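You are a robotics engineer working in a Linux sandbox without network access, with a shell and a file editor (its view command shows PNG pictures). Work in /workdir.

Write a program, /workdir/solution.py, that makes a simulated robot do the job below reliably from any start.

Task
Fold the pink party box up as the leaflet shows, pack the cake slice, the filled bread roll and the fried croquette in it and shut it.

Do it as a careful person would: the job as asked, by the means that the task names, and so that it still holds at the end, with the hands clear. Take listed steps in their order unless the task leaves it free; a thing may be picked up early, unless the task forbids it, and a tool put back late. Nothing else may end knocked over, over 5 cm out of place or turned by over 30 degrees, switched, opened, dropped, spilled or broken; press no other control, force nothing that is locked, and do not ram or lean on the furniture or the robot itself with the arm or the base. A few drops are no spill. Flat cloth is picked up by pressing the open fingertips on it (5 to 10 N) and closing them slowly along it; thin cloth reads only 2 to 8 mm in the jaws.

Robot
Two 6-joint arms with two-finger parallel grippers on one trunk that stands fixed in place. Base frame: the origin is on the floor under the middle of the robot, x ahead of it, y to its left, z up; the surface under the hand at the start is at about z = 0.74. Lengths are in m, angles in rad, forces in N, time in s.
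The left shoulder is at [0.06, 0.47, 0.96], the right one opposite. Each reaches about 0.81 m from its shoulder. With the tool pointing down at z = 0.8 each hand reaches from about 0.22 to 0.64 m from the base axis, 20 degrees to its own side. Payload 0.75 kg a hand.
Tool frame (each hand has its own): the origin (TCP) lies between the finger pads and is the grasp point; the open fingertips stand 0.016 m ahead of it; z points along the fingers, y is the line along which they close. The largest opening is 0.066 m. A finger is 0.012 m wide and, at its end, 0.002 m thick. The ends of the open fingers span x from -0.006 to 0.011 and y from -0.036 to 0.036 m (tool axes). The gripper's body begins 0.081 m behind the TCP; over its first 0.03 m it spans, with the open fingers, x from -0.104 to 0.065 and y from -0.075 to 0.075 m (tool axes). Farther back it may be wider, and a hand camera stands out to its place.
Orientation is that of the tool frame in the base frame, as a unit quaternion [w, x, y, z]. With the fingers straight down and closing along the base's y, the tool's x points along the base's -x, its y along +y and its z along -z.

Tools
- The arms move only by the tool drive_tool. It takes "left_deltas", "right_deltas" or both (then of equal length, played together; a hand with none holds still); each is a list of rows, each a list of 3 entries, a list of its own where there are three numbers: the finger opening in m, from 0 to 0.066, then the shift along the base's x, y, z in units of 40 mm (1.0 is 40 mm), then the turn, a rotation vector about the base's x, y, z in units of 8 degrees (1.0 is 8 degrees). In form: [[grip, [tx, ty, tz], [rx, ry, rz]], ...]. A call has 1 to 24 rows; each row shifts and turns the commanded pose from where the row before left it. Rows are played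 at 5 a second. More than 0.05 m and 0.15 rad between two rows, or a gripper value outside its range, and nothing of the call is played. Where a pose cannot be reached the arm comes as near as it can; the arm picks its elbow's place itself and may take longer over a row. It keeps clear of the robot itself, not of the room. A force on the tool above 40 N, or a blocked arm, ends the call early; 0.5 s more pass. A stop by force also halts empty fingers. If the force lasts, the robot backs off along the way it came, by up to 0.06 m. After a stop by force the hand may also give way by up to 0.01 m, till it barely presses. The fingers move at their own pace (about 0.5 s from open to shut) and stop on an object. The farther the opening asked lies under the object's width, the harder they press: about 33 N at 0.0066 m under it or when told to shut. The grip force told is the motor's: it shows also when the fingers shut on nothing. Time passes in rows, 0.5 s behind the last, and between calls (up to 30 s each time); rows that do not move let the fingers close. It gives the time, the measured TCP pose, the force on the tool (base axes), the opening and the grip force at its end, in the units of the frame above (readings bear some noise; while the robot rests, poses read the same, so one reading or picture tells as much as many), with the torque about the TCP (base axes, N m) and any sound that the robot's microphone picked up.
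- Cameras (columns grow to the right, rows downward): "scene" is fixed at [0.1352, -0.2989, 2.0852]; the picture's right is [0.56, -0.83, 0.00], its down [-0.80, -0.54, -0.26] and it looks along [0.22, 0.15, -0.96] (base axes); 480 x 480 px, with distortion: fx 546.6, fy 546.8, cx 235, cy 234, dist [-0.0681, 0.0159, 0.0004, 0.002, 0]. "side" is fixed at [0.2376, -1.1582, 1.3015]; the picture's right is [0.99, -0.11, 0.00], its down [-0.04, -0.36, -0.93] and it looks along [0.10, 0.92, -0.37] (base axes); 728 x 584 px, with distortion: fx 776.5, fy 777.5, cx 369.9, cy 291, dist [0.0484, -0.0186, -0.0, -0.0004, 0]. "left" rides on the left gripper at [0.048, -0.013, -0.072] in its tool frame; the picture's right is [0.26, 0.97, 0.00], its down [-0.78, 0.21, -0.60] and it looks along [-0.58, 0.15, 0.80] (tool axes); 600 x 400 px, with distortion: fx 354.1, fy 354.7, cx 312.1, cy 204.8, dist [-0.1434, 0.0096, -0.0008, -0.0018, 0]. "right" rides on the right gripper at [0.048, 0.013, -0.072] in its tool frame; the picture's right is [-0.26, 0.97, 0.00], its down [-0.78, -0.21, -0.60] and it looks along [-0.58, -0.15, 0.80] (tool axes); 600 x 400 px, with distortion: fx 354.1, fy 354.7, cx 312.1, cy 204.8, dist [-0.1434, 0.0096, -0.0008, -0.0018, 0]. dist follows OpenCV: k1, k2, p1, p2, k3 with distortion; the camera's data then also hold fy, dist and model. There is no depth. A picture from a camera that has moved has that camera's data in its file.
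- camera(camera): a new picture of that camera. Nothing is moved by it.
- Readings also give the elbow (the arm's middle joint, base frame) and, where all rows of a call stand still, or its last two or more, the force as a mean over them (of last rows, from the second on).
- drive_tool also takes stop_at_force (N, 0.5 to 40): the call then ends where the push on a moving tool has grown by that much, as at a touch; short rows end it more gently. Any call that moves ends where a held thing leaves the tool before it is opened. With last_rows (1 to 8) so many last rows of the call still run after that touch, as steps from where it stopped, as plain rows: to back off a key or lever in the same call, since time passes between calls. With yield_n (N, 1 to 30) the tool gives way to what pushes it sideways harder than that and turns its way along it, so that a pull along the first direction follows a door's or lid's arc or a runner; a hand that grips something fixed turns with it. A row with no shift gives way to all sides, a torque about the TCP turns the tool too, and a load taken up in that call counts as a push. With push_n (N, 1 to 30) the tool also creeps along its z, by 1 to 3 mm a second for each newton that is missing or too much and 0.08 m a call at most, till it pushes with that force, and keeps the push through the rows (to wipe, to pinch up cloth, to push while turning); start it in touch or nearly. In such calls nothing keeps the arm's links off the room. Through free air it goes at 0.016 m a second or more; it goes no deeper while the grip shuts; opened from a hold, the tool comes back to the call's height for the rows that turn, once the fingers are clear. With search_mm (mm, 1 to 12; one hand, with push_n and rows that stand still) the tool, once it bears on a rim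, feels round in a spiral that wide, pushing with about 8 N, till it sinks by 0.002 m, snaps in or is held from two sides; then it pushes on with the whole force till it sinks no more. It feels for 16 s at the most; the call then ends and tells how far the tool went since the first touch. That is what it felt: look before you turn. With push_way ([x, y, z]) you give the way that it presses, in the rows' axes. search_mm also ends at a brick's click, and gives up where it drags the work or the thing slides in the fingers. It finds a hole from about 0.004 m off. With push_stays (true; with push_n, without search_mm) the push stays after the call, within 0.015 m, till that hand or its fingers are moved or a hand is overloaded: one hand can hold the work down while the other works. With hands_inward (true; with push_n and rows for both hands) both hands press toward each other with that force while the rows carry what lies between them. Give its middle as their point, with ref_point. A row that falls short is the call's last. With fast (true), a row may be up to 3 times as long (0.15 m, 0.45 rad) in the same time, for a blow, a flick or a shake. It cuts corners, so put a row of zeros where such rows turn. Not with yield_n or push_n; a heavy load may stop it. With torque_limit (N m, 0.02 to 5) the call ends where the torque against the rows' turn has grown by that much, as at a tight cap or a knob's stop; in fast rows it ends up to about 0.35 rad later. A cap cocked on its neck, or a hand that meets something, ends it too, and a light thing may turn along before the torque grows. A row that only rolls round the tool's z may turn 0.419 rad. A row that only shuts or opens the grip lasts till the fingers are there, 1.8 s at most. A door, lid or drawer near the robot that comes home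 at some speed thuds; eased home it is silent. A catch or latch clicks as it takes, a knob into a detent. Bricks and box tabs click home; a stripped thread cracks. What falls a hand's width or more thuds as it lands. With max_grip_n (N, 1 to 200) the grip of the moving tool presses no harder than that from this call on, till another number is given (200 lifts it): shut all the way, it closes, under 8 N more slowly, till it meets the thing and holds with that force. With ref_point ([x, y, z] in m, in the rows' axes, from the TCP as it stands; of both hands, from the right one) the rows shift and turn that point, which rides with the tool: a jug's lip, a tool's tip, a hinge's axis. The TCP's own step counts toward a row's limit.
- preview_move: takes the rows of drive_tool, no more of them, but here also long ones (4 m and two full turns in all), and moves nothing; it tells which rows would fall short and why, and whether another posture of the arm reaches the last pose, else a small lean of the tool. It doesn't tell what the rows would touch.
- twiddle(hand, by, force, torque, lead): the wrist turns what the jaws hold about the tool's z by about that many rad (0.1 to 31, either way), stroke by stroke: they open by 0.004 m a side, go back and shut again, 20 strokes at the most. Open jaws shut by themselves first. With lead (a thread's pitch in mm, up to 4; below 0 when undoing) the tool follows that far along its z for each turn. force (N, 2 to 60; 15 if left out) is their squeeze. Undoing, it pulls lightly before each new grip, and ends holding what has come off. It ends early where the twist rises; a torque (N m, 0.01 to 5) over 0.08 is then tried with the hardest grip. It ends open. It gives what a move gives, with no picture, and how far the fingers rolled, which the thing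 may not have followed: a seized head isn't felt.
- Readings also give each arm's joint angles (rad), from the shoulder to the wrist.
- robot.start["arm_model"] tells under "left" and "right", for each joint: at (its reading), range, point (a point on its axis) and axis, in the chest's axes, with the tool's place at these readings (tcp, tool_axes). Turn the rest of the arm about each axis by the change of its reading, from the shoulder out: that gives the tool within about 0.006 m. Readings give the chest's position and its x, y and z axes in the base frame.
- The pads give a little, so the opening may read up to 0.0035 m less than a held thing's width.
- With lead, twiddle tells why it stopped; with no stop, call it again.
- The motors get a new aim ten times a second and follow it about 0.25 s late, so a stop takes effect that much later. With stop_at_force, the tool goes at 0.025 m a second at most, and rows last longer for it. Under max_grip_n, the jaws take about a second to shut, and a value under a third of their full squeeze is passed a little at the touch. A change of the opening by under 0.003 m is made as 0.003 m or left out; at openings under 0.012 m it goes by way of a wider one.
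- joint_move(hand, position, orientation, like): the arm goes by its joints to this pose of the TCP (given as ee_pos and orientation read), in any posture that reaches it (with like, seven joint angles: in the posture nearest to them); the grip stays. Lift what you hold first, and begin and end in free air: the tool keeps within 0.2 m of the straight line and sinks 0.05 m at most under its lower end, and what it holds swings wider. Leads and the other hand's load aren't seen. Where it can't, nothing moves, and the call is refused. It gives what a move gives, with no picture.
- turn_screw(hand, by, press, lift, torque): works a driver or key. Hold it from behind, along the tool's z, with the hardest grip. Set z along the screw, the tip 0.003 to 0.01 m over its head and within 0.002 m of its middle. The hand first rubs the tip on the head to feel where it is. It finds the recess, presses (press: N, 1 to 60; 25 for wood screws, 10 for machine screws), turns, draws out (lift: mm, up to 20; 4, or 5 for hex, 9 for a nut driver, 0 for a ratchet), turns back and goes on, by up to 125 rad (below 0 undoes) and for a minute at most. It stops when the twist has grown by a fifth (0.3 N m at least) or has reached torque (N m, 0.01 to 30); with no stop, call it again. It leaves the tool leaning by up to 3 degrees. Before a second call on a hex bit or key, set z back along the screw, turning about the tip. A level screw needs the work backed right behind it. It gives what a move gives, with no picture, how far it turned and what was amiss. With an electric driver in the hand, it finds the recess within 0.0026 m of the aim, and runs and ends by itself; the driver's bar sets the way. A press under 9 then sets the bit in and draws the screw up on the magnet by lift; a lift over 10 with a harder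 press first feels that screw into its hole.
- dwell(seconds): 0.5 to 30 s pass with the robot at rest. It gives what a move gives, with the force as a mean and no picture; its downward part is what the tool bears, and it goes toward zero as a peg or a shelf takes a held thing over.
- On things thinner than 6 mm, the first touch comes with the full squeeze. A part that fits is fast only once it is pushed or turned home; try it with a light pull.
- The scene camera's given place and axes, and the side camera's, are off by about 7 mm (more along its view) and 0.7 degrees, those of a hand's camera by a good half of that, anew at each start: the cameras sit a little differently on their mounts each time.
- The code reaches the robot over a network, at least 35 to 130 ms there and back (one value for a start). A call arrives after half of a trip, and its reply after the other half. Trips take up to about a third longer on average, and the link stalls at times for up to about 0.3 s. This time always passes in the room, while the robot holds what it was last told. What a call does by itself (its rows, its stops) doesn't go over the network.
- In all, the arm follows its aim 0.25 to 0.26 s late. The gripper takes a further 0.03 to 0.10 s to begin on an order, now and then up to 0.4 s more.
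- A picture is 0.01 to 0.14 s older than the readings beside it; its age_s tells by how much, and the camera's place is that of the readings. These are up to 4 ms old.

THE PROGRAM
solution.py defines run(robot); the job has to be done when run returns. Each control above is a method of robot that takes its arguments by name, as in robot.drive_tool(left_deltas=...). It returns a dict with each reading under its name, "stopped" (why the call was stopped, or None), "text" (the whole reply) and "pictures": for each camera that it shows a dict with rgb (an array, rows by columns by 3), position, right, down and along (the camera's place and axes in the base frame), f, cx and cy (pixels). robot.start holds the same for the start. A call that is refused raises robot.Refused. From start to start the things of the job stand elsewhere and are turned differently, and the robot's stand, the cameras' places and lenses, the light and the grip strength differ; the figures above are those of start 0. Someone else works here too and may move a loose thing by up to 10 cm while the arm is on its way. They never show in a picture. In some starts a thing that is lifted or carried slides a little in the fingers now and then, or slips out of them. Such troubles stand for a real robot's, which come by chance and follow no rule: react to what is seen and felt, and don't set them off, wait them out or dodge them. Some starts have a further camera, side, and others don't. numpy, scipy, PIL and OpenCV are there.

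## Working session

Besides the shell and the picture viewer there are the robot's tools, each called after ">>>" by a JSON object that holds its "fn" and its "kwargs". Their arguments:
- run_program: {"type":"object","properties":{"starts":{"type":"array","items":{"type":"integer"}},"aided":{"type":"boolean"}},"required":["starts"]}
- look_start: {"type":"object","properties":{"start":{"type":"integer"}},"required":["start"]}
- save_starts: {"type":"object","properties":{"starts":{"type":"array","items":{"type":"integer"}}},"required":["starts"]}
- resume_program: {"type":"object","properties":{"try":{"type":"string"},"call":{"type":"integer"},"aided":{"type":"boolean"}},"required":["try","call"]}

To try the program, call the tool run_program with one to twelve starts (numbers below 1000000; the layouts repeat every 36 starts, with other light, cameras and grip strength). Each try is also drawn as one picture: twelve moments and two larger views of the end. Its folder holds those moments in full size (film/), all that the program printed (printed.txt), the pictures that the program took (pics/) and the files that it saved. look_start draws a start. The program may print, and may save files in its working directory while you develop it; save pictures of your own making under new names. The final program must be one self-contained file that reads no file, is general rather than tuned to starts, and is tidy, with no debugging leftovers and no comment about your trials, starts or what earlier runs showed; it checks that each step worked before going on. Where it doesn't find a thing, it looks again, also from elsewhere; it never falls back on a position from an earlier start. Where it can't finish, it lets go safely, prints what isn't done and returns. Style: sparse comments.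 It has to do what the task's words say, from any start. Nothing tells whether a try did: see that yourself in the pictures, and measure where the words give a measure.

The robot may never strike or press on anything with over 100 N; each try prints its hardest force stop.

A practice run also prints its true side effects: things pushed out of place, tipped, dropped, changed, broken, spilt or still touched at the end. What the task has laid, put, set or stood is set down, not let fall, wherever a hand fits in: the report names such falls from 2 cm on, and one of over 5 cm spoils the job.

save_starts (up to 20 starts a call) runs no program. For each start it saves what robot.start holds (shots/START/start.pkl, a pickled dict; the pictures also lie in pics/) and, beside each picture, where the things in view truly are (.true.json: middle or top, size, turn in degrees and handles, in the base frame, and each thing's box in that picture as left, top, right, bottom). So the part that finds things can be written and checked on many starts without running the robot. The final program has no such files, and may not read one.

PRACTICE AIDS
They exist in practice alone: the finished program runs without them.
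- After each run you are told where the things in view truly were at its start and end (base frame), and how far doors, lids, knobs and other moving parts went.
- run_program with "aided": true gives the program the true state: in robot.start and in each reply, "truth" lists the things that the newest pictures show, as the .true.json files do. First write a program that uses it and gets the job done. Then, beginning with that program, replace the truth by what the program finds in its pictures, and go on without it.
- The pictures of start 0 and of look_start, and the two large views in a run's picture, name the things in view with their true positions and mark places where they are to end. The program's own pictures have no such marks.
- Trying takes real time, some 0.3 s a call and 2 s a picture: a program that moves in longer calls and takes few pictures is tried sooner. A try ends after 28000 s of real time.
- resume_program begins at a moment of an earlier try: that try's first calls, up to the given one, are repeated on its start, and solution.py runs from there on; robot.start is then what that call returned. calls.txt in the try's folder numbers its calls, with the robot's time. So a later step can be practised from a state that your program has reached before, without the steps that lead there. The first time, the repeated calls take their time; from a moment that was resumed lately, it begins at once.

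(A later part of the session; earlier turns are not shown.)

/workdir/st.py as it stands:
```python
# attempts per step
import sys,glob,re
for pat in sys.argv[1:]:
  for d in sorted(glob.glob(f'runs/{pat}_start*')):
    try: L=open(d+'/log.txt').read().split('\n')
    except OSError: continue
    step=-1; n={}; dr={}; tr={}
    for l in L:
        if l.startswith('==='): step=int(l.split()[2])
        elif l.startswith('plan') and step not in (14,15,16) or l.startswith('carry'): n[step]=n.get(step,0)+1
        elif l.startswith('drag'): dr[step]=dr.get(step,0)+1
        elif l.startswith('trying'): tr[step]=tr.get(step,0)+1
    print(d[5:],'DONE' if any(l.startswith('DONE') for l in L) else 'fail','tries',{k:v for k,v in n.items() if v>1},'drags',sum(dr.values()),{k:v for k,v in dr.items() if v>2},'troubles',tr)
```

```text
truly, parts that move: pink party box left side turns from 90 (shut) to 0 (open) degrees: -0 at the start, -0 to 160.7 on the way, 91.1 at the end; pink party box left back ear turns from 90 (shut) to 0 (open) degrees: 0 at the start, -77.2 to 168 on the way, 89.5 at the end; pink party box left front ear turns from 90 (shut) to 0 (open) degrees: -0 at the start, -77.2 to 159.4 on the way, 89.6 at the end; pink party box back wall turns from 90 (shut) to 0 (open) degrees: -0 at the start, -0.3 to 90.5 on the way, 88 at the end; pink party box front wall turns from 90 (shut) to 0 (open) degrees: -0 at the start, -0 to 90.5 on the way, 89.5 at the end; pink party box wall top turns from 90 (shut) to 0 (open) degrees: -0 at the start, -0 to 96.6 on the way, 87.7 at the end; pink party box inner wall turns from 90 (shut) to 0 (open) degrees: -0 at the start, -0 to 109.9 on the way, 91.6 at the end; pink party box left lid wing turns from 90 (shut) to 0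 (open) degrees: 0 at the start, 0 to 172 on the way, 91.4 at the end
1 trying again: the croquette has moved
17 DONE at call 498 cpu 298

start 127: the program ran to its end; ended at 1163 s after 516 calls; force stops 0; side effects: none; picture: runs/094_start127/film.png
truly, at the start (base frame, m): pink party box middle [0.448, 0.253, 0.741], turned -1.0 degrees; cake slice middle [0.439, -0.148, 0.754], turned 102.0 degrees; pink party box inside top [0.448, 0.255, 0.743], turned -1.0 degrees; filled bread roll middle [0.281, 0.033, 0.754], turned 47.0 degrees; fried croquette middle [0.367, -0.063, 0.75], turned -156.0 degrees; pink party box inner wall middle [0.446, 0.093, 0.741], turned to -0.0 degrees (shut 90.0, open 0.0); pink party box left back ear middle [0.338, 0.346, 0.741], turned to 0.0 degrees (shut 90.0, open 0.0); pink party box back wall middle [0.449, 0.349, 0.741], turned to -0.0 degrees (shut 90.0, open 0.0); pink party box wall top middle [0.447, 0.125, 0.741], turned to -0.0 degrees (shut 90.0, open 0.0); pink party box left lid wing middle [0.351, 0.443, 0.741], turned to 0.0 degrees (shut 90.0, open 0.0); pink party box lid middle [0.449, 0.439, 0.741], turned to -0.0 degrees (shut 90.0, open 0.0); pink party box left front ear middle [0.336, 0.161, 0.741], turned to -0.0 degrees (shut 90.0, open 0.0); pink party box left side middle [0.337, 0.254, 0.741], turned to -0.0 degrees (shut 90.0, open 0.0); pink party box front wall middle [0.447, 0.157, 0.741], turned to -0.0 degrees (shut 90.0, open 0.0); pink party box right back ear middle [0.559, 0.345, 0.741], turned to 0.0 degrees (shut 90.0, open 0.0); pink party box right lid wing middle [0.548, 0.441, 0.741], turned to 0.0 degrees (shut 90.0, open 0.0)
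truly, at the end (base frame, m): pink party box middle [0.382, 0.006, 0.741], turned -2.0 degrees; cake slice middle [0.405, -0.003, 0.757], turned 179.0 degrees; pink party box inside top [0.382, 0.008, 0.743], turned -2.0 degrees; filled bread roll middle [0.343, 0.007, 0.757], turned 44.0 degrees; fried croquette middle [0.388, 0.048, 0.753], turned 179.0 degrees; pink party box wall top middle [0.38, -0.057, 0.799], turned to 92.7 degrees (shut 90.0, open 0.0); pink party box left front ear middle [0.328, -0.056, 0.77], turned to 89.6 degrees (shut 90.0, open 0.0); pink party box front wall middle [0.38, -0.06, 0.771], turned to 89.5 degrees (shut 90.0, open 0.0); pink party box inner wall middle [0.38, -0.053, 0.771], turned to 86.6 degrees (shut 90.0, open 0.0); pink party box lid flap middle [0.38, -0.049, 0.768], turned to 84.8 degrees (shut 90.0, open 0.0); pink party box left side middle [0.301, 0.009, 0.771], turned to 90.3 degrees (shut 90.0, open 0.0); pink party box left lid wing middle [0.306, 0.014, 0.775], turned to 92.2 degrees (shut 90.0, open 0.0); pink party box right front ear middle [0.432, -0.058, 0.77], turned to 89.6 degrees (shut 90.0, open 0.0); pink party box lid middle [0.382, 0.013, 0.796], turned to 95.0 degrees (shut 90.0, open 0.0); pink party box left back ear middle [0.332, 0.071, 0.77], turned to 89.8 degrees (shut 90.0, open 0.0); pink party box back wall middle [0.384, 0.074, 0.771], turned to 88.0 degrees (shut 90.0, open 0.0)
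truly, parts that move: pink party box inner wall turns from 90 (shut) to 0 (open) degrees: -0 at the start, -0 to 109.7 on the way, 86.6 at the end; pink party box left back ear turns from 90 (shut) to 0 (open) degrees: 0 at the start, -77.8 to 169.3 on the way, 89.8 at the end; pink party box back wall turns from 90 (shut) to 0 (open) degrees: -0 at the start, -0.9 to 90.6 on the way, 88 at the end; pink party box wall top turns from 90 (shut) to 0 (open) degrees: -0 at the start, -0 to 96.7 on the way, 92.7 at the end; pink party box left lid wing turns from 90 (shut) to 0 (open) degrees: 0 at the start, 0 to 172 on the way, 92.2 at the end; pink party box lid turns from 90 (shut) to 0 (open) degrees: -0 at the start, -0.4 to 95 on the way, 95 at the end; pink party box left front ear turns from 90 (shut) to 0 (open) degrees: -0 at the start, -77.9 to 157 on the way, 89.6 at the end; pink party box left side turns from 90 (shut) to 0 (open) degrees: -0 at the start, -0 to 160.9 on the way, 90.3 at the end
1 trying again: the cake slice has moved
17 DONE at call 516 cpu 313

start 128: the program ran to its end; ended at 1147 s after 497 calls; force stops 0; side effects: none; picture: runs/094_start128/film.png
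truly, at the start (base frame, m): pink party box middle [0.416, 0.217, 0.741], turned -21.0 degrees; cake slice middle [0.309, -0.079, 0.754], turned 63.0 degrees; pink party box inside top [0.416, 0.219, 0.743], turned -21.0 degrees; filled bread roll middle [0.413, -0.154, 0.754], turned 59.0 degrees; fried croquette middle [0.427, -0.046, 0.75], turned 52.0 degrees; pink party box inner wall middle [0.358, 0.068, 0.741], turned to -0.0 degrees (shut 90.0, open 0.0); pink party box wall top middle [0.369, 0.098, 0.741], turned to -0.0 degrees (shut 90.0, open 0.0); pink party box left side middle [0.313, 0.257, 0.741], turned to -0.0 degrees (shut 90.0, open 0.0); pink party box front wall middle [0.381, 0.128, 0.741], turned to -0.0 degrees (shut 90.0, open 0.0); pink party box left front ear middle [0.279, 0.171, 0.741], turned to -0.0 degrees (shut 90.0, open 0.0); pink party box right front ear middle [0.485, 0.091, 0.741], turned to -0.0 degrees (shut 90.0, open 0.0); pink party box back wall middle [0.45, 0.307, 0.741], turned to -0.0 degrees (shut 90.0, open 0.0); pink party box left back ear middle [0.346, 0.344, 0.741], turned to 0.0 degrees (shut 90.0, open 0.0); pink party box right side middle [0.519, 0.177, 0.741], turned to -0.0 degrees (shut 90.0, open 0.0); pink party box right back ear middle [0.552, 0.264, 0.741], turned to 0.0 degrees (shut 90.0, open 0.0); pink party box lid middle [0.483, 0.391, 0.741], turned to -0.0 degrees (shut 90.0, open 0.0)
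truly, at the end (base frame, m): pink party box middle [0.389, 0.003, 0.741], turned -1.0 degrees; cake slice middle [0.413, -0.005, 0.757], turned -2.0 degrees; pink party box inside top [0.389, 0.005, 0.743], turned -1.0 degrees; filled bread roll middle [0.348, 0.006, 0.757], turned 58.0 degrees; fried croquette middle [0.391, 0.046, 0.753], turned -1.0 degrees; pink party box wall top middle [0.388, -0.06, 0.8], turned to 89.2 degrees (shut 90.0, open 0.0); pink party box left front ear middle [0.336, -0.059, 0.77], turned to 89.6 degrees (shut 90.0, open 0.0); pink party box front wall middle [0.388, -0.064, 0.771], turned to 89.5 degrees (shut 90.0, open 0.0); pink party box inner wall middle [0.388, -0.056, 0.771], turned to 90.1 degrees (shut 90.0, open 0.0); pink party box lid flap middle [0.388, -0.052, 0.768], turned to 84.7 degrees (shut 90.0, open 0.0); pink party box left side middle [0.308, 0.005, 0.771], turned to 90.1 degrees (shut 90.0, open 0.0); pink party box left lid wing middle [0.313, 0.01, 0.775], turned to 91.7 degrees (shut 90.0, open 0.0); pink party box right front ear middle [0.44, -0.061, 0.77], turned to 89.6 degrees (shut 90.0, open 0.0); pink party box lid middle [0.39, 0.01, 0.796], turned to 95.0 degrees (shut 90.0, open 0.0); pink party box left back ear middle [0.339, 0.068, 0.77], turned to 89.5 degrees (shut 90.0, open 0.0); pink party box back wall middle [0.391, 0.071, 0.771], turned to 88.0 degrees (shut 90.0, open 0.0)
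truly, parts that move: pink party box inner wall turns from 90 (shut) to 0 (open) degrees: -0 at the start, -0 to 112 on the way, 90.1 at the end; pink party box wall top turns from 90 (shut) to 0 (open) degrees: -0 at the start, -0 to 96.6 on the way, 89.2 at the end; pink party box left side turns from 90 (shut) to 0 (open) degrees: -0 at the start, -0 to 160.9 on the way, 90.1 at the end; pink party box front wall turns from 90 (shut) to 0 (open) degrees: -0 at the start, -0 to 90.5 on the way, 89.5 at the end; pink party box left front ear turns from 90 (shut) to 0 (open) degrees: -0 at the start, -77.6 to 159.5 on the way, 89.6 at the end; pink party box right front ear turns from 90 (shut) to 0 (open) degrees: -0 at the start, -76.9 to 154.3 on the way, 89.6 at the end; pink party box back wall turns from 90 (shut) to 0 (open) degrees: -0 at the start, -0.5 to 90.5 on the way, 88 at the end; pink party box left back ear turns from 90 (shut) to 0 (open) degrees: 0 at the start, -77.5 to 164.3 on the way, 89.5 at the end
17 DONE at call 497 cpu 306

start 129: the program ran to its end; ended at 1140 s after 496 calls; force stops 0; side effects: none; picture: runs/094_start129/film.png
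truly, at the start (base frame, m): pink party box middle [0.472, 0.189, 0.741], turned -17.0 degrees; cake slice middle [0.353, -0.209, 0.754], turned -139.0 degrees; pink party box inside top [0.472, 0.19, 0.743], turned -17.0 degrees; filled bread roll middle [0.432, -0.088, 0.754], turned -10.0 degrees; fried croquette middle [0.516, -0.133, 0.75], turned -50.0 degrees; pink party box left side middle [0.366, 0.222, 0.741], turned to -0.0 degrees (shut 90.0, open 0.0); pink party box left front ear middle [0.339, 0.133, 0.741], turned to -0.0 degrees (shut 90.0, open 0.0); pink party box front wall middle [0.443, 0.097, 0.741], turned to -0.0 degrees (shut 90.0, open 0.0); pink party box left back ear middle [0.394, 0.31, 0.741], turned to 0.0 degrees (shut 90.0, open 0.0); pink party box wall top middle [0.434, 0.066, 0.741], turned to -0.0 degrees (shut 90.0, open 0.0); pink party box inner wall middle [0.424, 0.036, 0.741], turned to -0.0 degrees (shut 90.0, open 0.0); pink party box back wall middle [0.5, 0.28, 0.741], turned to -0.0 degrees (shut 90.0, open 0.0); pink party box right side middle [0.578, 0.156, 0.741], turned to -0.0 degrees (shut 90.0, open 0.0); pink party box right front ear middle [0.55, 0.067, 0.741], turned to -0.0 degrees (shut 90.0, open 0.0); pink party box left lid wing middle [0.434, 0.399, 0.741], turned to 0.0 degrees (shut 90.0, open 0.0); pink party box lid middle [0.527, 0.366, 0.741], turned to -0.0 degrees (shut 90.0, open 0.0)
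truly, at the end (base frame, m): pink party box middle [0.383, 0.007, 0.741], turned -1.0 degrees; cake slice middle [0.413, -0.004, 0.757], turned 178.0 degrees; pink party box inside top [0.383, 0.009, 0.743], turned -1.0 degrees; filled bread roll middle [0.346, 0.008, 0.757], turned -17.0 degrees; fried croquette middle [0.39, 0.045, 0.753], turned 1.0 degrees; pink party box wall top middle [0.381, -0.056, 0.8], turned to 90.4 degrees (shut 90.0, open 0.0); pink party box left front ear middle [0.329, -0.055, 0.77], turned to 89.6 degrees (shut 90.0, open 0.0); pink party box front wall middle [0.381, -0.06, 0.771], turned to 89.5 degrees (shut 90.0, open 0.0); pink party box inner wall middle [0.381, -0.053, 0.771], turned to 88.9 degrees (shut 90.0, open 0.0); pink party box lid flap middle [0.381, -0.048, 0.768], turned to 84.8 degrees (shut 90.0, open 0.0); pink party box left side middle [0.301, 0.009, 0.771], turned to 90.3 degrees (shut 90.0, open 0.0); pink party box right front ear middle [0.433, -0.057, 0.77], turned to 89.6 degrees (shut 90.0, open 0.0); pink party box left lid wing middle [0.307, 0.014, 0.775], turned to 91.9 degrees (shut 90.0, open 0.0); pink party box lid middle [0.383, 0.014, 0.796], turned to 95.0 degrees (shut 90.0, open 0.0); pink party box left back ear middle [0.332, 0.072, 0.77], turned to 89.5 degrees (shut 90.0, open 0.0); pink party box back wall middle [0.384, 0.075, 0.771], turned to 88.0 degrees (shut 90.0, open 0.0)
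truly, parts that move: pink party box left side turns from 90 (shut) to 0 (open) degrees: -0 at the start, -0 to 160.9 on the way, 90.3 at the end; pink party box left front ear turns from 90 (shut) to 0 (open) degrees: -0 at the start, -77.9 to 155.7 on the way, 89.6 at the end; pink party box front wall turns from 90 (shut) to 0 (open) degrees: -0 at the start, -0 to 90.6 on the way, 89.5 at the end; pink party box left back ear turns from 90 (shut) to 0 (open) degrees: 0 at the start, -77.9 to 164.4 on the way, 89.5 at the end; pink party box wall top turns from 90 (shut) to 0 (open) degrees: -0 at the start, -0 to 96.8 on the way, 90.4 at the end; pink party box inner wall turns from 90 (shut) to 0 (open) degrees: -0 at the start, -0 to 112.4 on the way, 88.9 at the end; pink party box back wall turns from 90 (shut) to 0 (open) degrees: -0 at the start, -1 to 90.5 on the way, 88 at the end; pink party box right side turns from 90 (shut) to 0 (open) degrees: -0 at the start, -0 to 160.8 on the way, 90.7 at the end
17 DONE at call 496 cpu 274

start 130: the program ran to its end; ended at 1119 s after 484 calls; force stops 0; side effects: none; picture: runs/094_start130/film.png
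truly, at the start (base frame, m): pink party box middle [0.405, 0.223, 0.741], turned -14.0 degrees; cake slice middle [0.309, 0.011, 0.754], turned -25.0 degrees; pink party box inside top [0.406, 0.224, 0.743], turned -14.0 degrees; filled bread roll middle [0.416, -0.06, 0.754], turned 164.0 degrees; fried croquette middle [0.538, 0.004, 0.75], turned 51.0 degrees; pink party box left side middle [0.298, 0.249, 0.741], turned to -0.0 degrees (shut 90.0, open 0.0); pink party box front wall middle [0.382, 0.129, 0.741], turned to -0.0 degrees (shut 90.0, open 0.0); pink party box left front ear middle [0.276, 0.159, 0.741], turned to -0.0 degrees (shut 90.0, open 0.0); pink party box back wall middle [0.428, 0.316, 0.741], turned to -0.0 degrees (shut 90.0, open 0.0); pink party box left back ear middle [0.32, 0.339, 0.741], turned to 0.0 degrees (shut 90.0, open 0.0); pink party box wall top middle [0.375, 0.098, 0.741], turned to -0.0 degrees (shut 90.0, open 0.0); pink party box inner wall middle [0.367, 0.067, 0.741], turned to -0.0 degrees (shut 90.0, open 0.0); pink party box right side middle [0.513, 0.196, 0.741], turned to -0.0 degrees (shut 90.0, open 0.0); pink party box right front ear middle [0.491, 0.106, 0.741], turned to -0.0 degrees (shut 90.0, open 0.0); pink party box right back ear middle [0.534, 0.286, 0.741], turned to 0.0 degrees (shut 90.0, open 0.0); pink party box lid middle [0.449, 0.404, 0.741], turned to -0.0 degrees (shut 90.0, open 0.0)
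truly, at the end (base frame, m): pink party box middle [0.382, 0.009, 0.741], turned -1.0 degrees; cake slice middle [0.408, 0.001, 0.757], turned -2.0 degrees; pink party box inside top [0.382, 0.01, 0.743], turned -1.0 degrees; filled bread roll middle [0.343, 0.007, 0.757], turned 164.0 degrees; fried croquette middle [0.386, 0.048, 0.753], turned -179.0 degrees; pink party box wall top middle [0.381, -0.055, 0.799], turned to 93.8 degrees (shut 90.0, open 0.0); pink party box left front ear middle [0.33, -0.054, 0.77], turned to 89.6 degrees (shut 90.0, open 0.0); pink party box front wall middle [0.381, -0.058, 0.771], turned to 89.5 degrees (shut 90.0, open 0.0); pink party box inner wall middle [0.381, -0.051, 0.77], turned to 85.5 degrees (shut 90.0, open 0.0); pink party box lid flap middle [0.381, -0.046, 0.768], turned to 84.7 degrees (shut 90.0, open 0.0); pink party box left side middle [0.301, 0.01, 0.771], turned to 91.3 degrees (shut 90.0, open 0.0); pink party box left lid wing middle [0.306, 0.015, 0.775], turned to 92.4 degrees (shut 90.0, open 0.0); pink party box right front ear middle [0.433, -0.055, 0.77], turned to 89.6 degrees (shut 90.0, open 0.0); pink party box lid middle [0.382, 0.016, 0.796], turned to 95.0 degrees (shut 90.0, open 0.0); pink party box left back ear middle [0.331, 0.073, 0.77], turned to 89.5 degrees (shut 90.0, open 0.0); pink party box back wall middle [0.383, 0.076, 0.771], turned to 88.0 degrees (shut 90.0, open 0.0)
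truly, parts that move: pink party box left side turns from 90 (shut) to 0 (open) degrees: -0 at the start, -0 to 160.9 on the way, 91.3 at the end; pink party box front wall turns from 90 (shut) to 0 (open) degrees: -0 at the start, -0 to 90.6 on the way, 89.5 at the end; pink party box left front ear turns from 90 (shut) to 0 (open) degrees: -0 at the start, -77.8 to 158.8 on the way, 89.6 at the end; pink party box back wall turns from 90 (shut) to 0 (open) degrees: -0 at the start, -0.8 to 90.5 on the way, 88 at the end; pink party box left back ear turns from 90 (shut) to 0 (open) degrees: 0 at the start, -77.8 to 167.7 on the way, 89.5 at the end; pink party box wall top turns from 90 (shut) to 0 (open) degrees: -0 at the start, -0 to 96.8 on the way, 93.8 at the end; pink party box inner wall turns from 90 (shut) to 0 (open) degrees: -0 at the start, -0 to 111.9 on the way, 85.5 at the end; pink party box right side turns from 90 (shut) to 0 (open) degrees: -0 at the start, -0 to 161 on the way, 90.3 at the end
17 DONE at call 484 cpu 300

start 131: the program ran to its end; ended at 1187 s after 528 calls; force stops 0; side effects: none; picture: runs/094_start131/film.png
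truly, at the start (base frame, m): pink party box middle [0.364, 0.013, 0.741], turned -17.0 degrees; cake slice middle [0.566, -0.081, 0.754], turned -5.0 degrees; pink party box inside top [0.364, 0.014, 0.743], turned -17.0 degrees; filled bread roll middle [0.422, -0.28, 0.754], turned 118.0 degrees; fried croquette middle [0.276, -0.225, 0.75], turned 85.0 degrees; pink party box back wall middle [0.391, 0.104, 0.741], turned to -0.0 degrees (shut 90.0, open 0.0); pink party box left back ear middle [0.284, 0.133, 0.741], turned to 0.0 degrees (shut 90.0, open 0.0); pink party box left side middle [0.257, 0.044, 0.741], turned to -0.0 degrees (shut 90.0, open 0.0); pink party box lid middle [0.417, 0.191, 0.741], turned to -0.0 degrees (shut 90.0, open 0.0); pink party box left lid wing middle [0.323, 0.222, 0.741], turned to 0.0 degrees (shut 90.0, open 0.0); pink party box front wall middle [0.336, -0.079, 0.741], turned to -0.0 degrees (shut 90.0, open 0.0); pink party box left front ear middle [0.231, -0.045, 0.741], turned to -0.0 degrees (shut 90.0, open 0.0); pink party box right back ear middle [0.496, 0.07, 0.741], turned to 0.0 degrees (shut 90.0, open 0.0); pink party box right side middle [0.47, -0.019, 0.741], turned to -0.0 degrees (shut 90.0, open 0.0); pink party box wall top middle [0.327, -0.11, 0.741], turned to -0.0 degrees (shut 90.0, open 0.0); pink party box right lid wing middle [0.512, 0.166, 0.741], turned to 0.0 degrees (shut 90.0, open 0.0)
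truly, at the end (base frame, m): pink party box middle [0.379, 0.015, 0.741], turned 0.0 degrees; cake slice middle [0.405, 0.006, 0.757], turned 0.0 degrees; pink party box inside top [0.379, 0.017, 0.743], turned 0.0 degrees; filled bread roll middle [0.34, 0.012, 0.757], turned 116.0 degrees; fried croquette middle [0.384, 0.055, 0.753], turned 0.0 degrees; pink party box wall top middle [0.379, -0.048, 0.8], turned to 89.1 degrees (shut 90.0, open 0.0); pink party box left front ear middle [0.327, -0.048, 0.77], turned to 89.6 degrees (shut 90.0, open 0.0); pink party box front wall middle [0.378, -0.052, 0.771], turned to 89.5 degrees (shut 90.0, open 0.0); pink party box inner wall middle [0.379, -0.045, 0.771], turned to 90.2 degrees (shut 90.0, open 0.0); pink party box lid flap middle [0.379, -0.04, 0.768], turned to 84.8 degrees (shut 90.0, open 0.0); pink party box left side middle [0.298, 0.016, 0.771], turned to 91.0 degrees (shut 90.0, open 0.0); pink party box left lid wing middle [0.302, 0.021, 0.775], turned to 91.1 degrees (shut 90.0, open 0.0); pink party box right front ear middle [0.43, -0.049, 0.77], turned to 89.6 degrees (shut 90.0, open 0.0); pink party box lid middle [0.379, 0.022, 0.796], turned to 95.0 degrees (shut 90.0, open 0.0); pink party box left back ear middle [0.328, 0.079, 0.77], turned to 89.5 degrees (shut 90.0, open 0.0); pink party box back wall middle [0.379, 0.083, 0.771], turned to 88.0 degrees (shut 90.0, open 0.0)
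truly, parts that move: pink party box back wall turns from 90 (shut) to 0 (open) degrees: -0 at the start, -0.9 to 90.5 on the way, 88 at the end; pink party box left back ear turns from 90 (shut) to 0 (open) degrees: 0 at the start, -77.5 to 167.3 on the way, 89.5 at the end; pink party box left side turns from 90 (shut) to 0 (open) degrees: -0 at the start, -0 to 160.9 on the way, 91 at the end; pink party box lid turns from 90 (shut) to 0 (open) degrees: -0 at the start, -0.5 to 95.1 on the way, 95 at the end; pink party box left lid wing turns from 90 (shut) to 0 (open) degrees: 0 at the start, 0 to 172 on the way, 91.1 at the end; pink party box front wall turns from 90 (shut) to 0 (open) degrees: -0 at the start, -0 to 90.5 on the way, 89.5 at the end; pink party box left front ear turns from 90 (shut) to 0 (open) degrees: -0 at the start, -77.6 to 152.2 on the way, 89.6 at the end; pink party box right back ear turns from 90 (shut) to 0 (open) degrees: 0 at the start, -76.8 to 172 on the way, 89.5 at the end
9 trying again: stopped in row 10 (right hand): the held thing left the 
17 DONE at call 528 cpu 301

start 132: the program ran to its end; ended at 1185 s after 507 calls; force stops 0; side effects: none; picture: runs/094_start132/film.png
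truly, at the start (base frame, m): pink party box middle [0.474, 0.079, 0.741], turned -16.0 degrees; cake slice middle [0.419, -0.181, 0.754], turned -52.0 degrees; pink party box inside top [0.474, 0.081, 0.743], turned -16.0 degrees; filled bread roll middle [0.566, -0.198, 0.754], turned 11.0 degrees; fried croquette middle [0.304, -0.164, 0.75], turned -139.0 degrees; pink party box left side middle [0.368, 0.11, 0.741], turned to -0.0 degrees (shut 90.0, open 0.0); pink party box inner wall middle [0.429, -0.075, 0.741], turned to -0.0 degrees (shut 90.0, open 0.0); pink party box left back ear middle [0.394, 0.199, 0.741], turned to 0.0 degrees (shut 90.0, open 0.0); pink party box left front ear middle [0.342, 0.021, 0.741], turned to -0.0 degrees (shut 90.0, open 0.0); pink party box wall top middle [0.438, -0.044, 0.741], turned to -0.0 degrees (shut 90.0, open 0.0); pink party box back wall middle [0.501, 0.171, 0.741], turned to -0.0 degrees (shut 90.0, open 0.0); pink party box front wall middle [0.447, -0.013, 0.741], turned to -0.0 degrees (shut 90.0, open 0.0); pink party box left lid wing middle [0.433, 0.288, 0.741], turned to 0.0 degrees (shut 90.0, open 0.0); pink party box right front ear middle [0.554, -0.041, 0.741], turned to -0.0 degrees (shut 90.0, open 0.0); pink party box lid middle [0.526, 0.258, 0.741], turned to -0.0 degrees (shut 90.0, open 0.0); pink party box right side middle [0.58, 0.048, 0.741], turned to -0.0 degrees (shut 90.0, open 0.0)
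truly, at the end (base frame, m): pink party box middle [0.386, 0.008, 0.741], turned -1.0 degrees; cake slice middle [0.415, 0.001, 0.757], turned -2.0 degrees; pink party box inside top [0.386, 0.01, 0.743], turned -1.0 degrees; filled bread roll middle [0.348, 0.009, 0.757], turned 12.0 degrees; fried croquette middle [0.391, 0.048, 0.753], turned 179.0 degrees; pink party box wall top middle [0.384, -0.056, 0.8], turned to 88.9 degrees (shut 90.0, open 0.0); pink party box left front ear middle [0.333, -0.054, 0.77], turned to 89.6 degrees (shut 90.0, open 0.0); pink party box front wall middle [0.384, -0.059, 0.771], turned to 89.5 degrees (shut 90.0, open 0.0); pink party box inner wall middle [0.385, -0.052, 0.771], turned to 90.4 degrees (shut 90.0, open 0.0); pink party box lid flap middle [0.385, -0.047, 0.768], turned to 84.8 degrees (shut 90.0, open 0.0); pink party box left side middle [0.305, 0.01, 0.771], turned to 90.2 degrees (shut 90.0, open 0.0); pink party box left lid wing middle [0.31, 0.015, 0.775], turned to 91.1 degrees (shut 90.0, open 0.0); pink party box right front ear middle [0.436, -0.057, 0.77], turned to 89.6 degrees (shut 90.0, open 0.0); pink party box lid middle [0.386, 0.015, 0.796], turned to 95.0 degrees (shut 90.0, open 0.0); pink party box left back ear middle [0.336, 0.072, 0.77], turned to 90.1 degrees (shut 90.0, open 0.0); pink party box back wall middle [0.388, 0.075, 0.771], turned to 88.0 degrees (shut 90.0, open 0.0)
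truly, parts that move: pink party box left side turns from 90 (shut) to 0 (open) degrees: -0 at the start, -0 to 160.8 on the way, 90.2 at the end; pink party box inner wall turns from 90 (shut) to 0 (open) degrees: -0 at the start, -0 to 112.3 on the way, 90.4 at the end; pink party box left back ear turns from 90 (shut) to 0 (open) degrees: 0 at the start, -77.4 to 169.8 on the way, 90.1 at the end; pink party box left front ear turns from 90 (shut) to 0 (open) degrees: -0 at the start, -77.4 to 158.3 on the way, 89.6 at the end; pink party box wall top turns from 90 (shut) to 0 (open) degrees: -0 at the start, -0 to 97.7 on the way, 88.9 at the end; pink party box back wall turns from 90 (shut) to 0 (open) degrees: -0 at the start, -0.7 to 90.6 on the way, 88 at the end; pink party box front wall turns from 90 (shut) to 0 (open) degrees: -0 at the start, -0 to 90.5 on the way, 89.5 at the end; pink party box left lid wing turns from 90 (shut) to 0 (open) degrees: 0 at the start, 0 to 172 on the way, 91.1 at the end
1 trying again: the cake slice is not where it should be
17 DONE at call 507 cpu 327

start 133: the program ran to its end; ended at 232 s after 108 calls; force stops 0; side effects: none; picture: runs/094_start133/film.png
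truly, at the start (base frame, m): pink party box middle [0.433, 0.354, 0.741], turned 8.0 degrees; cake slice middle [0.477, -0.02, 0.754], turned 1.0 degrees; pink party box inside top [0.433, 0.356, 0.743], turned 8.0 degrees; filled bread roll middle [0.484, -0.132, 0.754], turned -93.0 degrees; fried croquette middle [0.607, -0.107, 0.75], turned -111.0 degrees; pink party box left front ear middle [0.337, 0.247, 0.741], turned to -0.0 degrees (shut 90.0, open 0.0); pink party box left side middle [0.324, 0.338, 0.741], turned to -0.0 degrees (shut 90.0, open 0.0); pink party box front wall middle [0.447, 0.259, 0.741], turned to -0.0 degrees (shut 90.0, open 0.0); pink party box wall top middle [0.452, 0.227, 0.741], turned to -0.0 degrees (shut 90.0, open 0.0); pink party box inner wall middle [0.456, 0.196, 0.741], turned to -0.0 degrees (shut 90.0, open 0.0); pink party box left back ear middle [0.311, 0.43, 0.741], turned to 0.0 degrees (shut 90.0, open 0.0); pink party box back wall middle [0.42, 0.449, 0.741], turned to -0.0 degrees (shut 90.0, open 0.0); pink party box right front ear middle [0.556, 0.278, 0.741], turned to -0.0 degrees (shut 90.0, open 0.0); pink party box right side middle [0.543, 0.37, 0.741], turned to -0.0 degrees (shut 90.0, open 0.0); pink party box right back ear middle [0.529, 0.462, 0.741], turned to 0.0 degrees (shut 90.0, open 0.0); pink party box left lid wing middle [0.309, 0.528, 0.741], turned to 0.0 degrees (shut 90.0, open 0.0)
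truly, at the end (base frame, m): pink party box middle [0.433, 0.354, 0.741], turned 8.0 degrees; cake slice middle [0.477, -0.02, 0.754], turned 1.0 degrees; pink party box inside top [0.433, 0.356, 0.743], turned 8.0 degrees; filled bread roll middle [0.493, -0.285, 0.754], turned -94.0 degrees; fried croquette middle [0.402, -0.284, 0.75], turned 0.0 degrees; pink party box left lid wing middle [0.309, 0.528, 0.741], turned to 0.0 degrees (shut 90.0, open 0.0); pink party box lid middle [0.407, 0.539, 0.741], turned to -0.0 degrees (shut 90.0, open 0.0); pink party box lid flap middle [0.394, 0.624, 0.741], turned to -0.0 degrees (shut 90.0, open 0.0); pink party box left back ear middle [0.311, 0.43, 0.741], turned to 0.0 degrees (shut 90.0, open 0.0); pink party box back wall middle [0.42, 0.449, 0.741], turned to -0.0 degrees (shut 90.0, open 0.0); pink party box right lid wing middle [0.503, 0.556, 0.741], turned to 0.0 degrees (shut 90.0, open 0.0); pink party box left side middle [0.324, 0.338, 0.741], turned to -0.0 degrees (shut 90.0, open 0.0); pink party box right back ear middle [0.529, 0.462, 0.741], turned to 0.0 degrees (shut 90.0, open 0.0); pink party box right side middle [0.543, 0.37, 0.741], turned to -0.0 degrees (shut 90.0, open 0.0); pink party box left front ear middle [0.337, 0.247, 0.741], turned to -0.0 degrees (shut 90.0, open 0.0); pink party box front wall middle [0.447, 0.259, 0.741], turned to -0.0 degrees (shut 90.0, open 0.0)
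truly, parts that move: pink party box left front ear turns from 90 (shut) to 0 (open) degrees: -0 at the start, -0 to -0 on the way, -0 at the end; pink party box left side turns from 90 (shut) to 0 (open) degrees: -0 at the start, -0 to -0 on the way, -0 at the end; pink party box front wall turns from 90 (shut) to 0 (open) degrees: -0 at the start, -0 to -0 on the way, -0 at the end; pink party box wall top turns from 90 (shut) to 0 (open) degrees: -0 at the start, -0 to -0 on the way, -0 at the end; pink party box inner wall turns from 90 (shut) to 0 (open) degrees: -0 at the start, -0 to -0 on the way, -0 at the end; pink party box left back ear turns from 90 (shut) to 0 (open) degrees: 0 at the start, 0 to 0 on the way, 0 at the end; pink party box back wall turns from 90 (shut) to 0 (open) degrees: -0 at the start, -0 to -0 on the way, -0 at the end; pink party box right front ear turns from 90 (shut) to 0 (open) degrees: -0 at the start, -0 to -0 on the way, -0 at the end
1 trying again: no room is found for the cake slice
1 trying again: no room is found for the cake slice
1 trying again: no room is found for the cake slice
1 trying again: no room is found for the cake slice
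1 trying again: no room is found for the cake slice
1 trying again: no room is found for the cake slice
1 NOT DONE clear the table cpu 15

start 134: the program ran to its end; ended at 1238 s after 530 calls; force stops 0; side effects: none; picture: runs/094_start134/film.png
truly, at the start (base frame, m): pink party box middle [0.308, 0.177, 0.741], turned 16.0 degrees; cake slice middle [0.483, -0.268, 0.754], turned 105.0 degrees; pink party box inside top [0.307, 0.179, 0.743], turned 16.0 degrees; filled bread roll middle [0.394, -0.119, 0.754], turned -125.0 degrees; fried croquette middle [0.503, -0.088, 0.75], turned -21.0 degrees; pink party box front wall middle [0.334, 0.085, 0.741], turned to -0.0 degrees (shut 90.0, open 0.0); pink party box wall top middle [0.342, 0.054, 0.741], turned to -0.0 degrees (shut 90.0, open 0.0); pink party box right side middle [0.414, 0.207, 0.741], turned to -0.0 degrees (shut 90.0, open 0.0); pink party box right front ear middle [0.439, 0.118, 0.741], turned to -0.0 degrees (shut 90.0, open 0.0); pink party box inner wall middle [0.351, 0.023, 0.741], turned to -0.0 degrees (shut 90.0, open 0.0); pink party box left side middle [0.201, 0.147, 0.741], turned to -0.0 degrees (shut 90.0, open 0.0); pink party box left front ear middle [0.226, 0.058, 0.741], turned to -0.0 degrees (shut 90.0, open 0.0); pink party box back wall middle [0.282, 0.269, 0.741], turned to -0.0 degrees (shut 90.0, open 0.0); pink party box right back ear middle [0.389, 0.296, 0.741], turned to 0.0 degrees (shut 90.0, open 0.0); pink party box left back ear middle [0.177, 0.237, 0.741], turned to 0.0 degrees (shut 90.0, open 0.0); pink party box lid middle [0.258, 0.357, 0.741], turned to -0.0 degrees (shut 90.0, open 0.0)
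truly, at the end (base frame, m): pink party box middle [0.382, 0.006, 0.741], turned 0.0 degrees; cake slice middle [0.412, -0.002, 0.757], turned -180.0 degrees; pink party box inside top [0.382, 0.007, 0.743], turned 0.0 degrees; filled bread roll middle [0.341, 0.004, 0.757], turned -136.0 degrees; fried croquette middle [0.384, 0.043, 0.753], turned 1.0 degrees; pink party box wall top middle [0.382, -0.058, 0.799], turned to 93.7 degrees (shut 90.0, open 0.0); pink party box left front ear middle [0.33, -0.058, 0.77], turned to 89.6 degrees (shut 90.0, open 0.0); pink party box front wall middle [0.382, -0.061, 0.771], turned to 89.5 degrees (shut 90.0, open 0.0); pink party box inner wall middle [0.382, -0.054, 0.77], turned to 85.6 degrees (shut 90.0, open 0.0); pink party box lid flap middle [0.382, -0.05, 0.768], turned to 84.7 degrees (shut 90.0, open 0.0); pink party box left side middle [0.301, 0.006, 0.771], turned to 90.6 degrees (shut 90.0, open 0.0); pink party box left lid wing middle [0.306, 0.011, 0.775], turned to 90.8 degrees (shut 90.0, open 0.0); pink party box lid middle [0.382, 0.013, 0.796], turned to 95.0 degrees (shut 90.0, open 0.0); pink party box right front ear middle [0.434, -0.058, 0.77], turned to 89.6 degrees (shut 90.0, open 0.0); pink party box left back ear middle [0.331, 0.069, 0.77], turned to 89.6 degrees (shut 90.0, open 0.0); pink party box back wall middle [0.383, 0.073, 0.771], turned to 88.0 degrees (shut 90.0, open 0.0)
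truly, parts that move: pink party box front wall turns from 90 (shut) to 0 (open) degrees: -0 at the start, -0 to 90.5 on the way, 89.5 at the end; pink party box wall top turns from 90 (shut) to 0 (open) degrees: -0 at the start, -0 to 96.4 on the way, 93.7 at the end; pink party box right side turns from 90 (shut) to 0 (open) degrees: -0 at the start, -0 to 160.3 on the way, 90.3 at the end; pink party box right front ear turns from 90 (shut) to 0 (open) degrees: -0 at the start, -75.6 to 153.1 on the way, 89.6 at the end; pink party box inner wall turns from 90 (shut) to 0 (open) degrees: -0 at the start, -0 to 112 on the way, 85.6 at the end; pink party box left side turns from 90 (shut) to 0 (open) degrees: -0 at the start, -0 to 161 on the way, 90.6 at the end; pink party box left front ear turns from 90 (shut) to 0 (open) degrees: -0 at the start, -78.1 to 156 on the way, 89.6 at the end; pink party box back wall turns from 90 (shut) to 0 (open) degrees: -0 at the start, -0.8 to 90.5 on the way, 88 at the end
14 trying again: the croquette is not where it should be
17 DONE at call 530 cpu 324

start 135: the program ran to its end; ended at 1315 s after 615 calls; force stops 0; side effects: none; picture: runs/094_start135/film.png
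truly, at the start (base frame, m): pink party box middle [0.48, 0.304, 0.741], turned -168.0 degrees; cake slice middle [0.511, -0.099, 0.754], turned 135.0 degrees; pink party box inside top [0.481, 0.302, 0.743], turned -168.0 degrees; filled bread roll middle [0.516, -0.189, 0.754], turned -157.0 degrees; fried croquette middle [0.597, -0.166, 0.75], turned 48.0 degrees; pink party box right back ear middle [0.392, 0.19, 0.741], turned to 0.0 degrees (shut 90.0, open 0.0); pink party box right side middle [0.372, 0.28, 0.741], turned to -0.0 degrees (shut 90.0, open 0.0); pink party box right lid wing middle [0.424, 0.098, 0.741], turned to 0.0 degrees (shut 90.0, open 0.0); pink party box back wall middle [0.501, 0.21, 0.741], turned to -0.0 degrees (shut 90.0, open 0.0); pink party box right front ear middle [0.353, 0.371, 0.741], turned to -0.0 degrees (shut 90.0, open 0.0); pink party box lid middle [0.52, 0.121, 0.741], turned to -0.0 degrees (shut 90.0, open 0.0); pink party box front wall middle [0.46, 0.397, 0.741], turned to -0.0 degrees (shut 90.0, open 0.0); pink party box wall top middle [0.454, 0.429, 0.741], turned to -0.0 degrees (shut 90.0, open 0.0); pink party box left back ear middle [0.608, 0.236, 0.741], turned to 0.0 degrees (shut 90.0, open 0.0); pink party box lid flap middle [0.538, 0.038, 0.741], turned to -0.0 degrees (shut 90.0, open 0.0); pink party box left side middle [0.589, 0.327, 0.741], turned to -0.0 degrees (shut 90.0, open 0.0)
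truly, at the end (base frame, m): pink party box middle [0.392, 0.005, 0.741], turned 1.0 degrees; cake slice middle [0.421, 0.001, 0.757], turned -179.0 degrees; pink party box inside top [0.392, 0.006, 0.743], turned 1.0 degrees; filled bread roll middle [0.353, 0.004, 0.757], turned 140.0 degrees; fried croquette middle [0.4, 0.044, 0.753], turned -177.0 degrees; pink party box wall top middle [0.392, -0.059, 0.799], turned to 93.9 degrees (shut 90.0, open 0.0); pink party box left front ear middle [0.34, -0.059, 0.77], turned to 89.6 degrees (shut 90.0, open 0.0); pink party box front wall middle [0.392, -0.062, 0.771], turned to 89.5 degrees (shut 90.0, open 0.0); pink party box inner wall middle [0.392, -0.055, 0.77], turned to 85.4 degrees (shut 90.0, open 0.0); pink party box lid flap middle [0.392, -0.05, 0.768], turned to 84.7 degrees (shut 90.0, open 0.0); pink party box left side middle [0.31, 0.004, 0.771], turned to 90.3 degrees (shut 90.0, open 0.0); pink party box left lid wing middle [0.315, 0.009, 0.775], turned to 91.2 degrees (shut 90.0, open 0.0); pink party box lid middle [0.391, 0.012, 0.796], turned to 95.0 degrees (shut 90.0, open 0.0); pink party box right front ear middle [0.444, -0.058, 0.77], turned to 89.6 degrees (shut 90.0, open 0.0); pink party box left back ear middle [0.339, 0.067, 0.77], turned to 90.0 degrees (shut 90.0, open 0.0); pink party box back wall middle [0.391, 0.072, 0.771], turned to 88.0 degrees (shut 90.0, open 0.0)
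truly, parts that move: pink party box right back ear turns from 90 (shut) to 0 (open) degrees: 0 at the start, -76.9 to 166.4 on the way, 89.5 at the end; pink party box right side turns from 90 (shut) to 0 (open) degrees: -0 at the start, -0 to 160.7 on the way, 90.4 at the end; pink party box right lid wing turns from 90 (shut) to 0 (open) degrees: 0 at the start, 0 to 172 on the way, 100.2 at the end; pink party box back wall turns from 90 (shut) to 0 (open) degrees: -0 at the start, -0.6 to 90.5 on the way, 88 at the end; pink party box right front ear turns from 90 (shut) to 0 (open) degrees: -0 at the start, -76.9 to 156 on the way, 89.6 at the end; pink party box lid turns from 90 (shut) to 0 (open) degrees: -0 at the start, -0.3 to 95.1 on the way, 95 at the end; pink party box front wall turns from 90 (shut) to 0 (open) degrees: -0 at the start, -0 to 90.6 on the way, 89.5 at the end; pink party box wall top turns from 90 (shut) to 0 (open) degrees: -0 at the start, -0 to 97.2 on the way, 93.9 at the end
1 trying again: the cake slice has moved
17 DONE at call 615 cpu 282
```

```bash
cd /workdir; python3 st.py 094
```

```text
094_start124 DONE tries {1: 3, 2: 2} drags 6 {} troubles {}
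094_start125 DONE tries {1: 2, 2: 2} drags 6 {} troubles {}
094_start126 DONE tries {1: 3, 2: 2} drags 6 {} troubles {1: 1}
094_start127 DONE tries {1: 4, 2: 2} drags 7 {} troubles {1: 1}
094_start128 DONE tries {1: 3, 2: 2} drags 6 {} troubles {}
094_start129 DONE tries {1: 3, 2: 2} drags 6 {} troubles {}
094_start130 DONE tries {1: 3, 2: 2} drags 6 {} troubles {}
094_start131 DONE tries {1: 2, 2: 2, 9: 2} drags 6 {} troubles {9: 1}
094_start132 DONE tries {1: 4, 2: 2} drags 6 {} troubles {1: 1}
094_start133 fail tries {1: 2} drags 0 {} troubles {1: 6}
094_start134 DONE tries {1: 2, 2: 2, 12: 2, 14: 2} drags 5 {} troubles {14: 1}
094_start135 DONE tries {1: 4, 2: 2} drags 14 {2: 8} troubles {1: 1}
```

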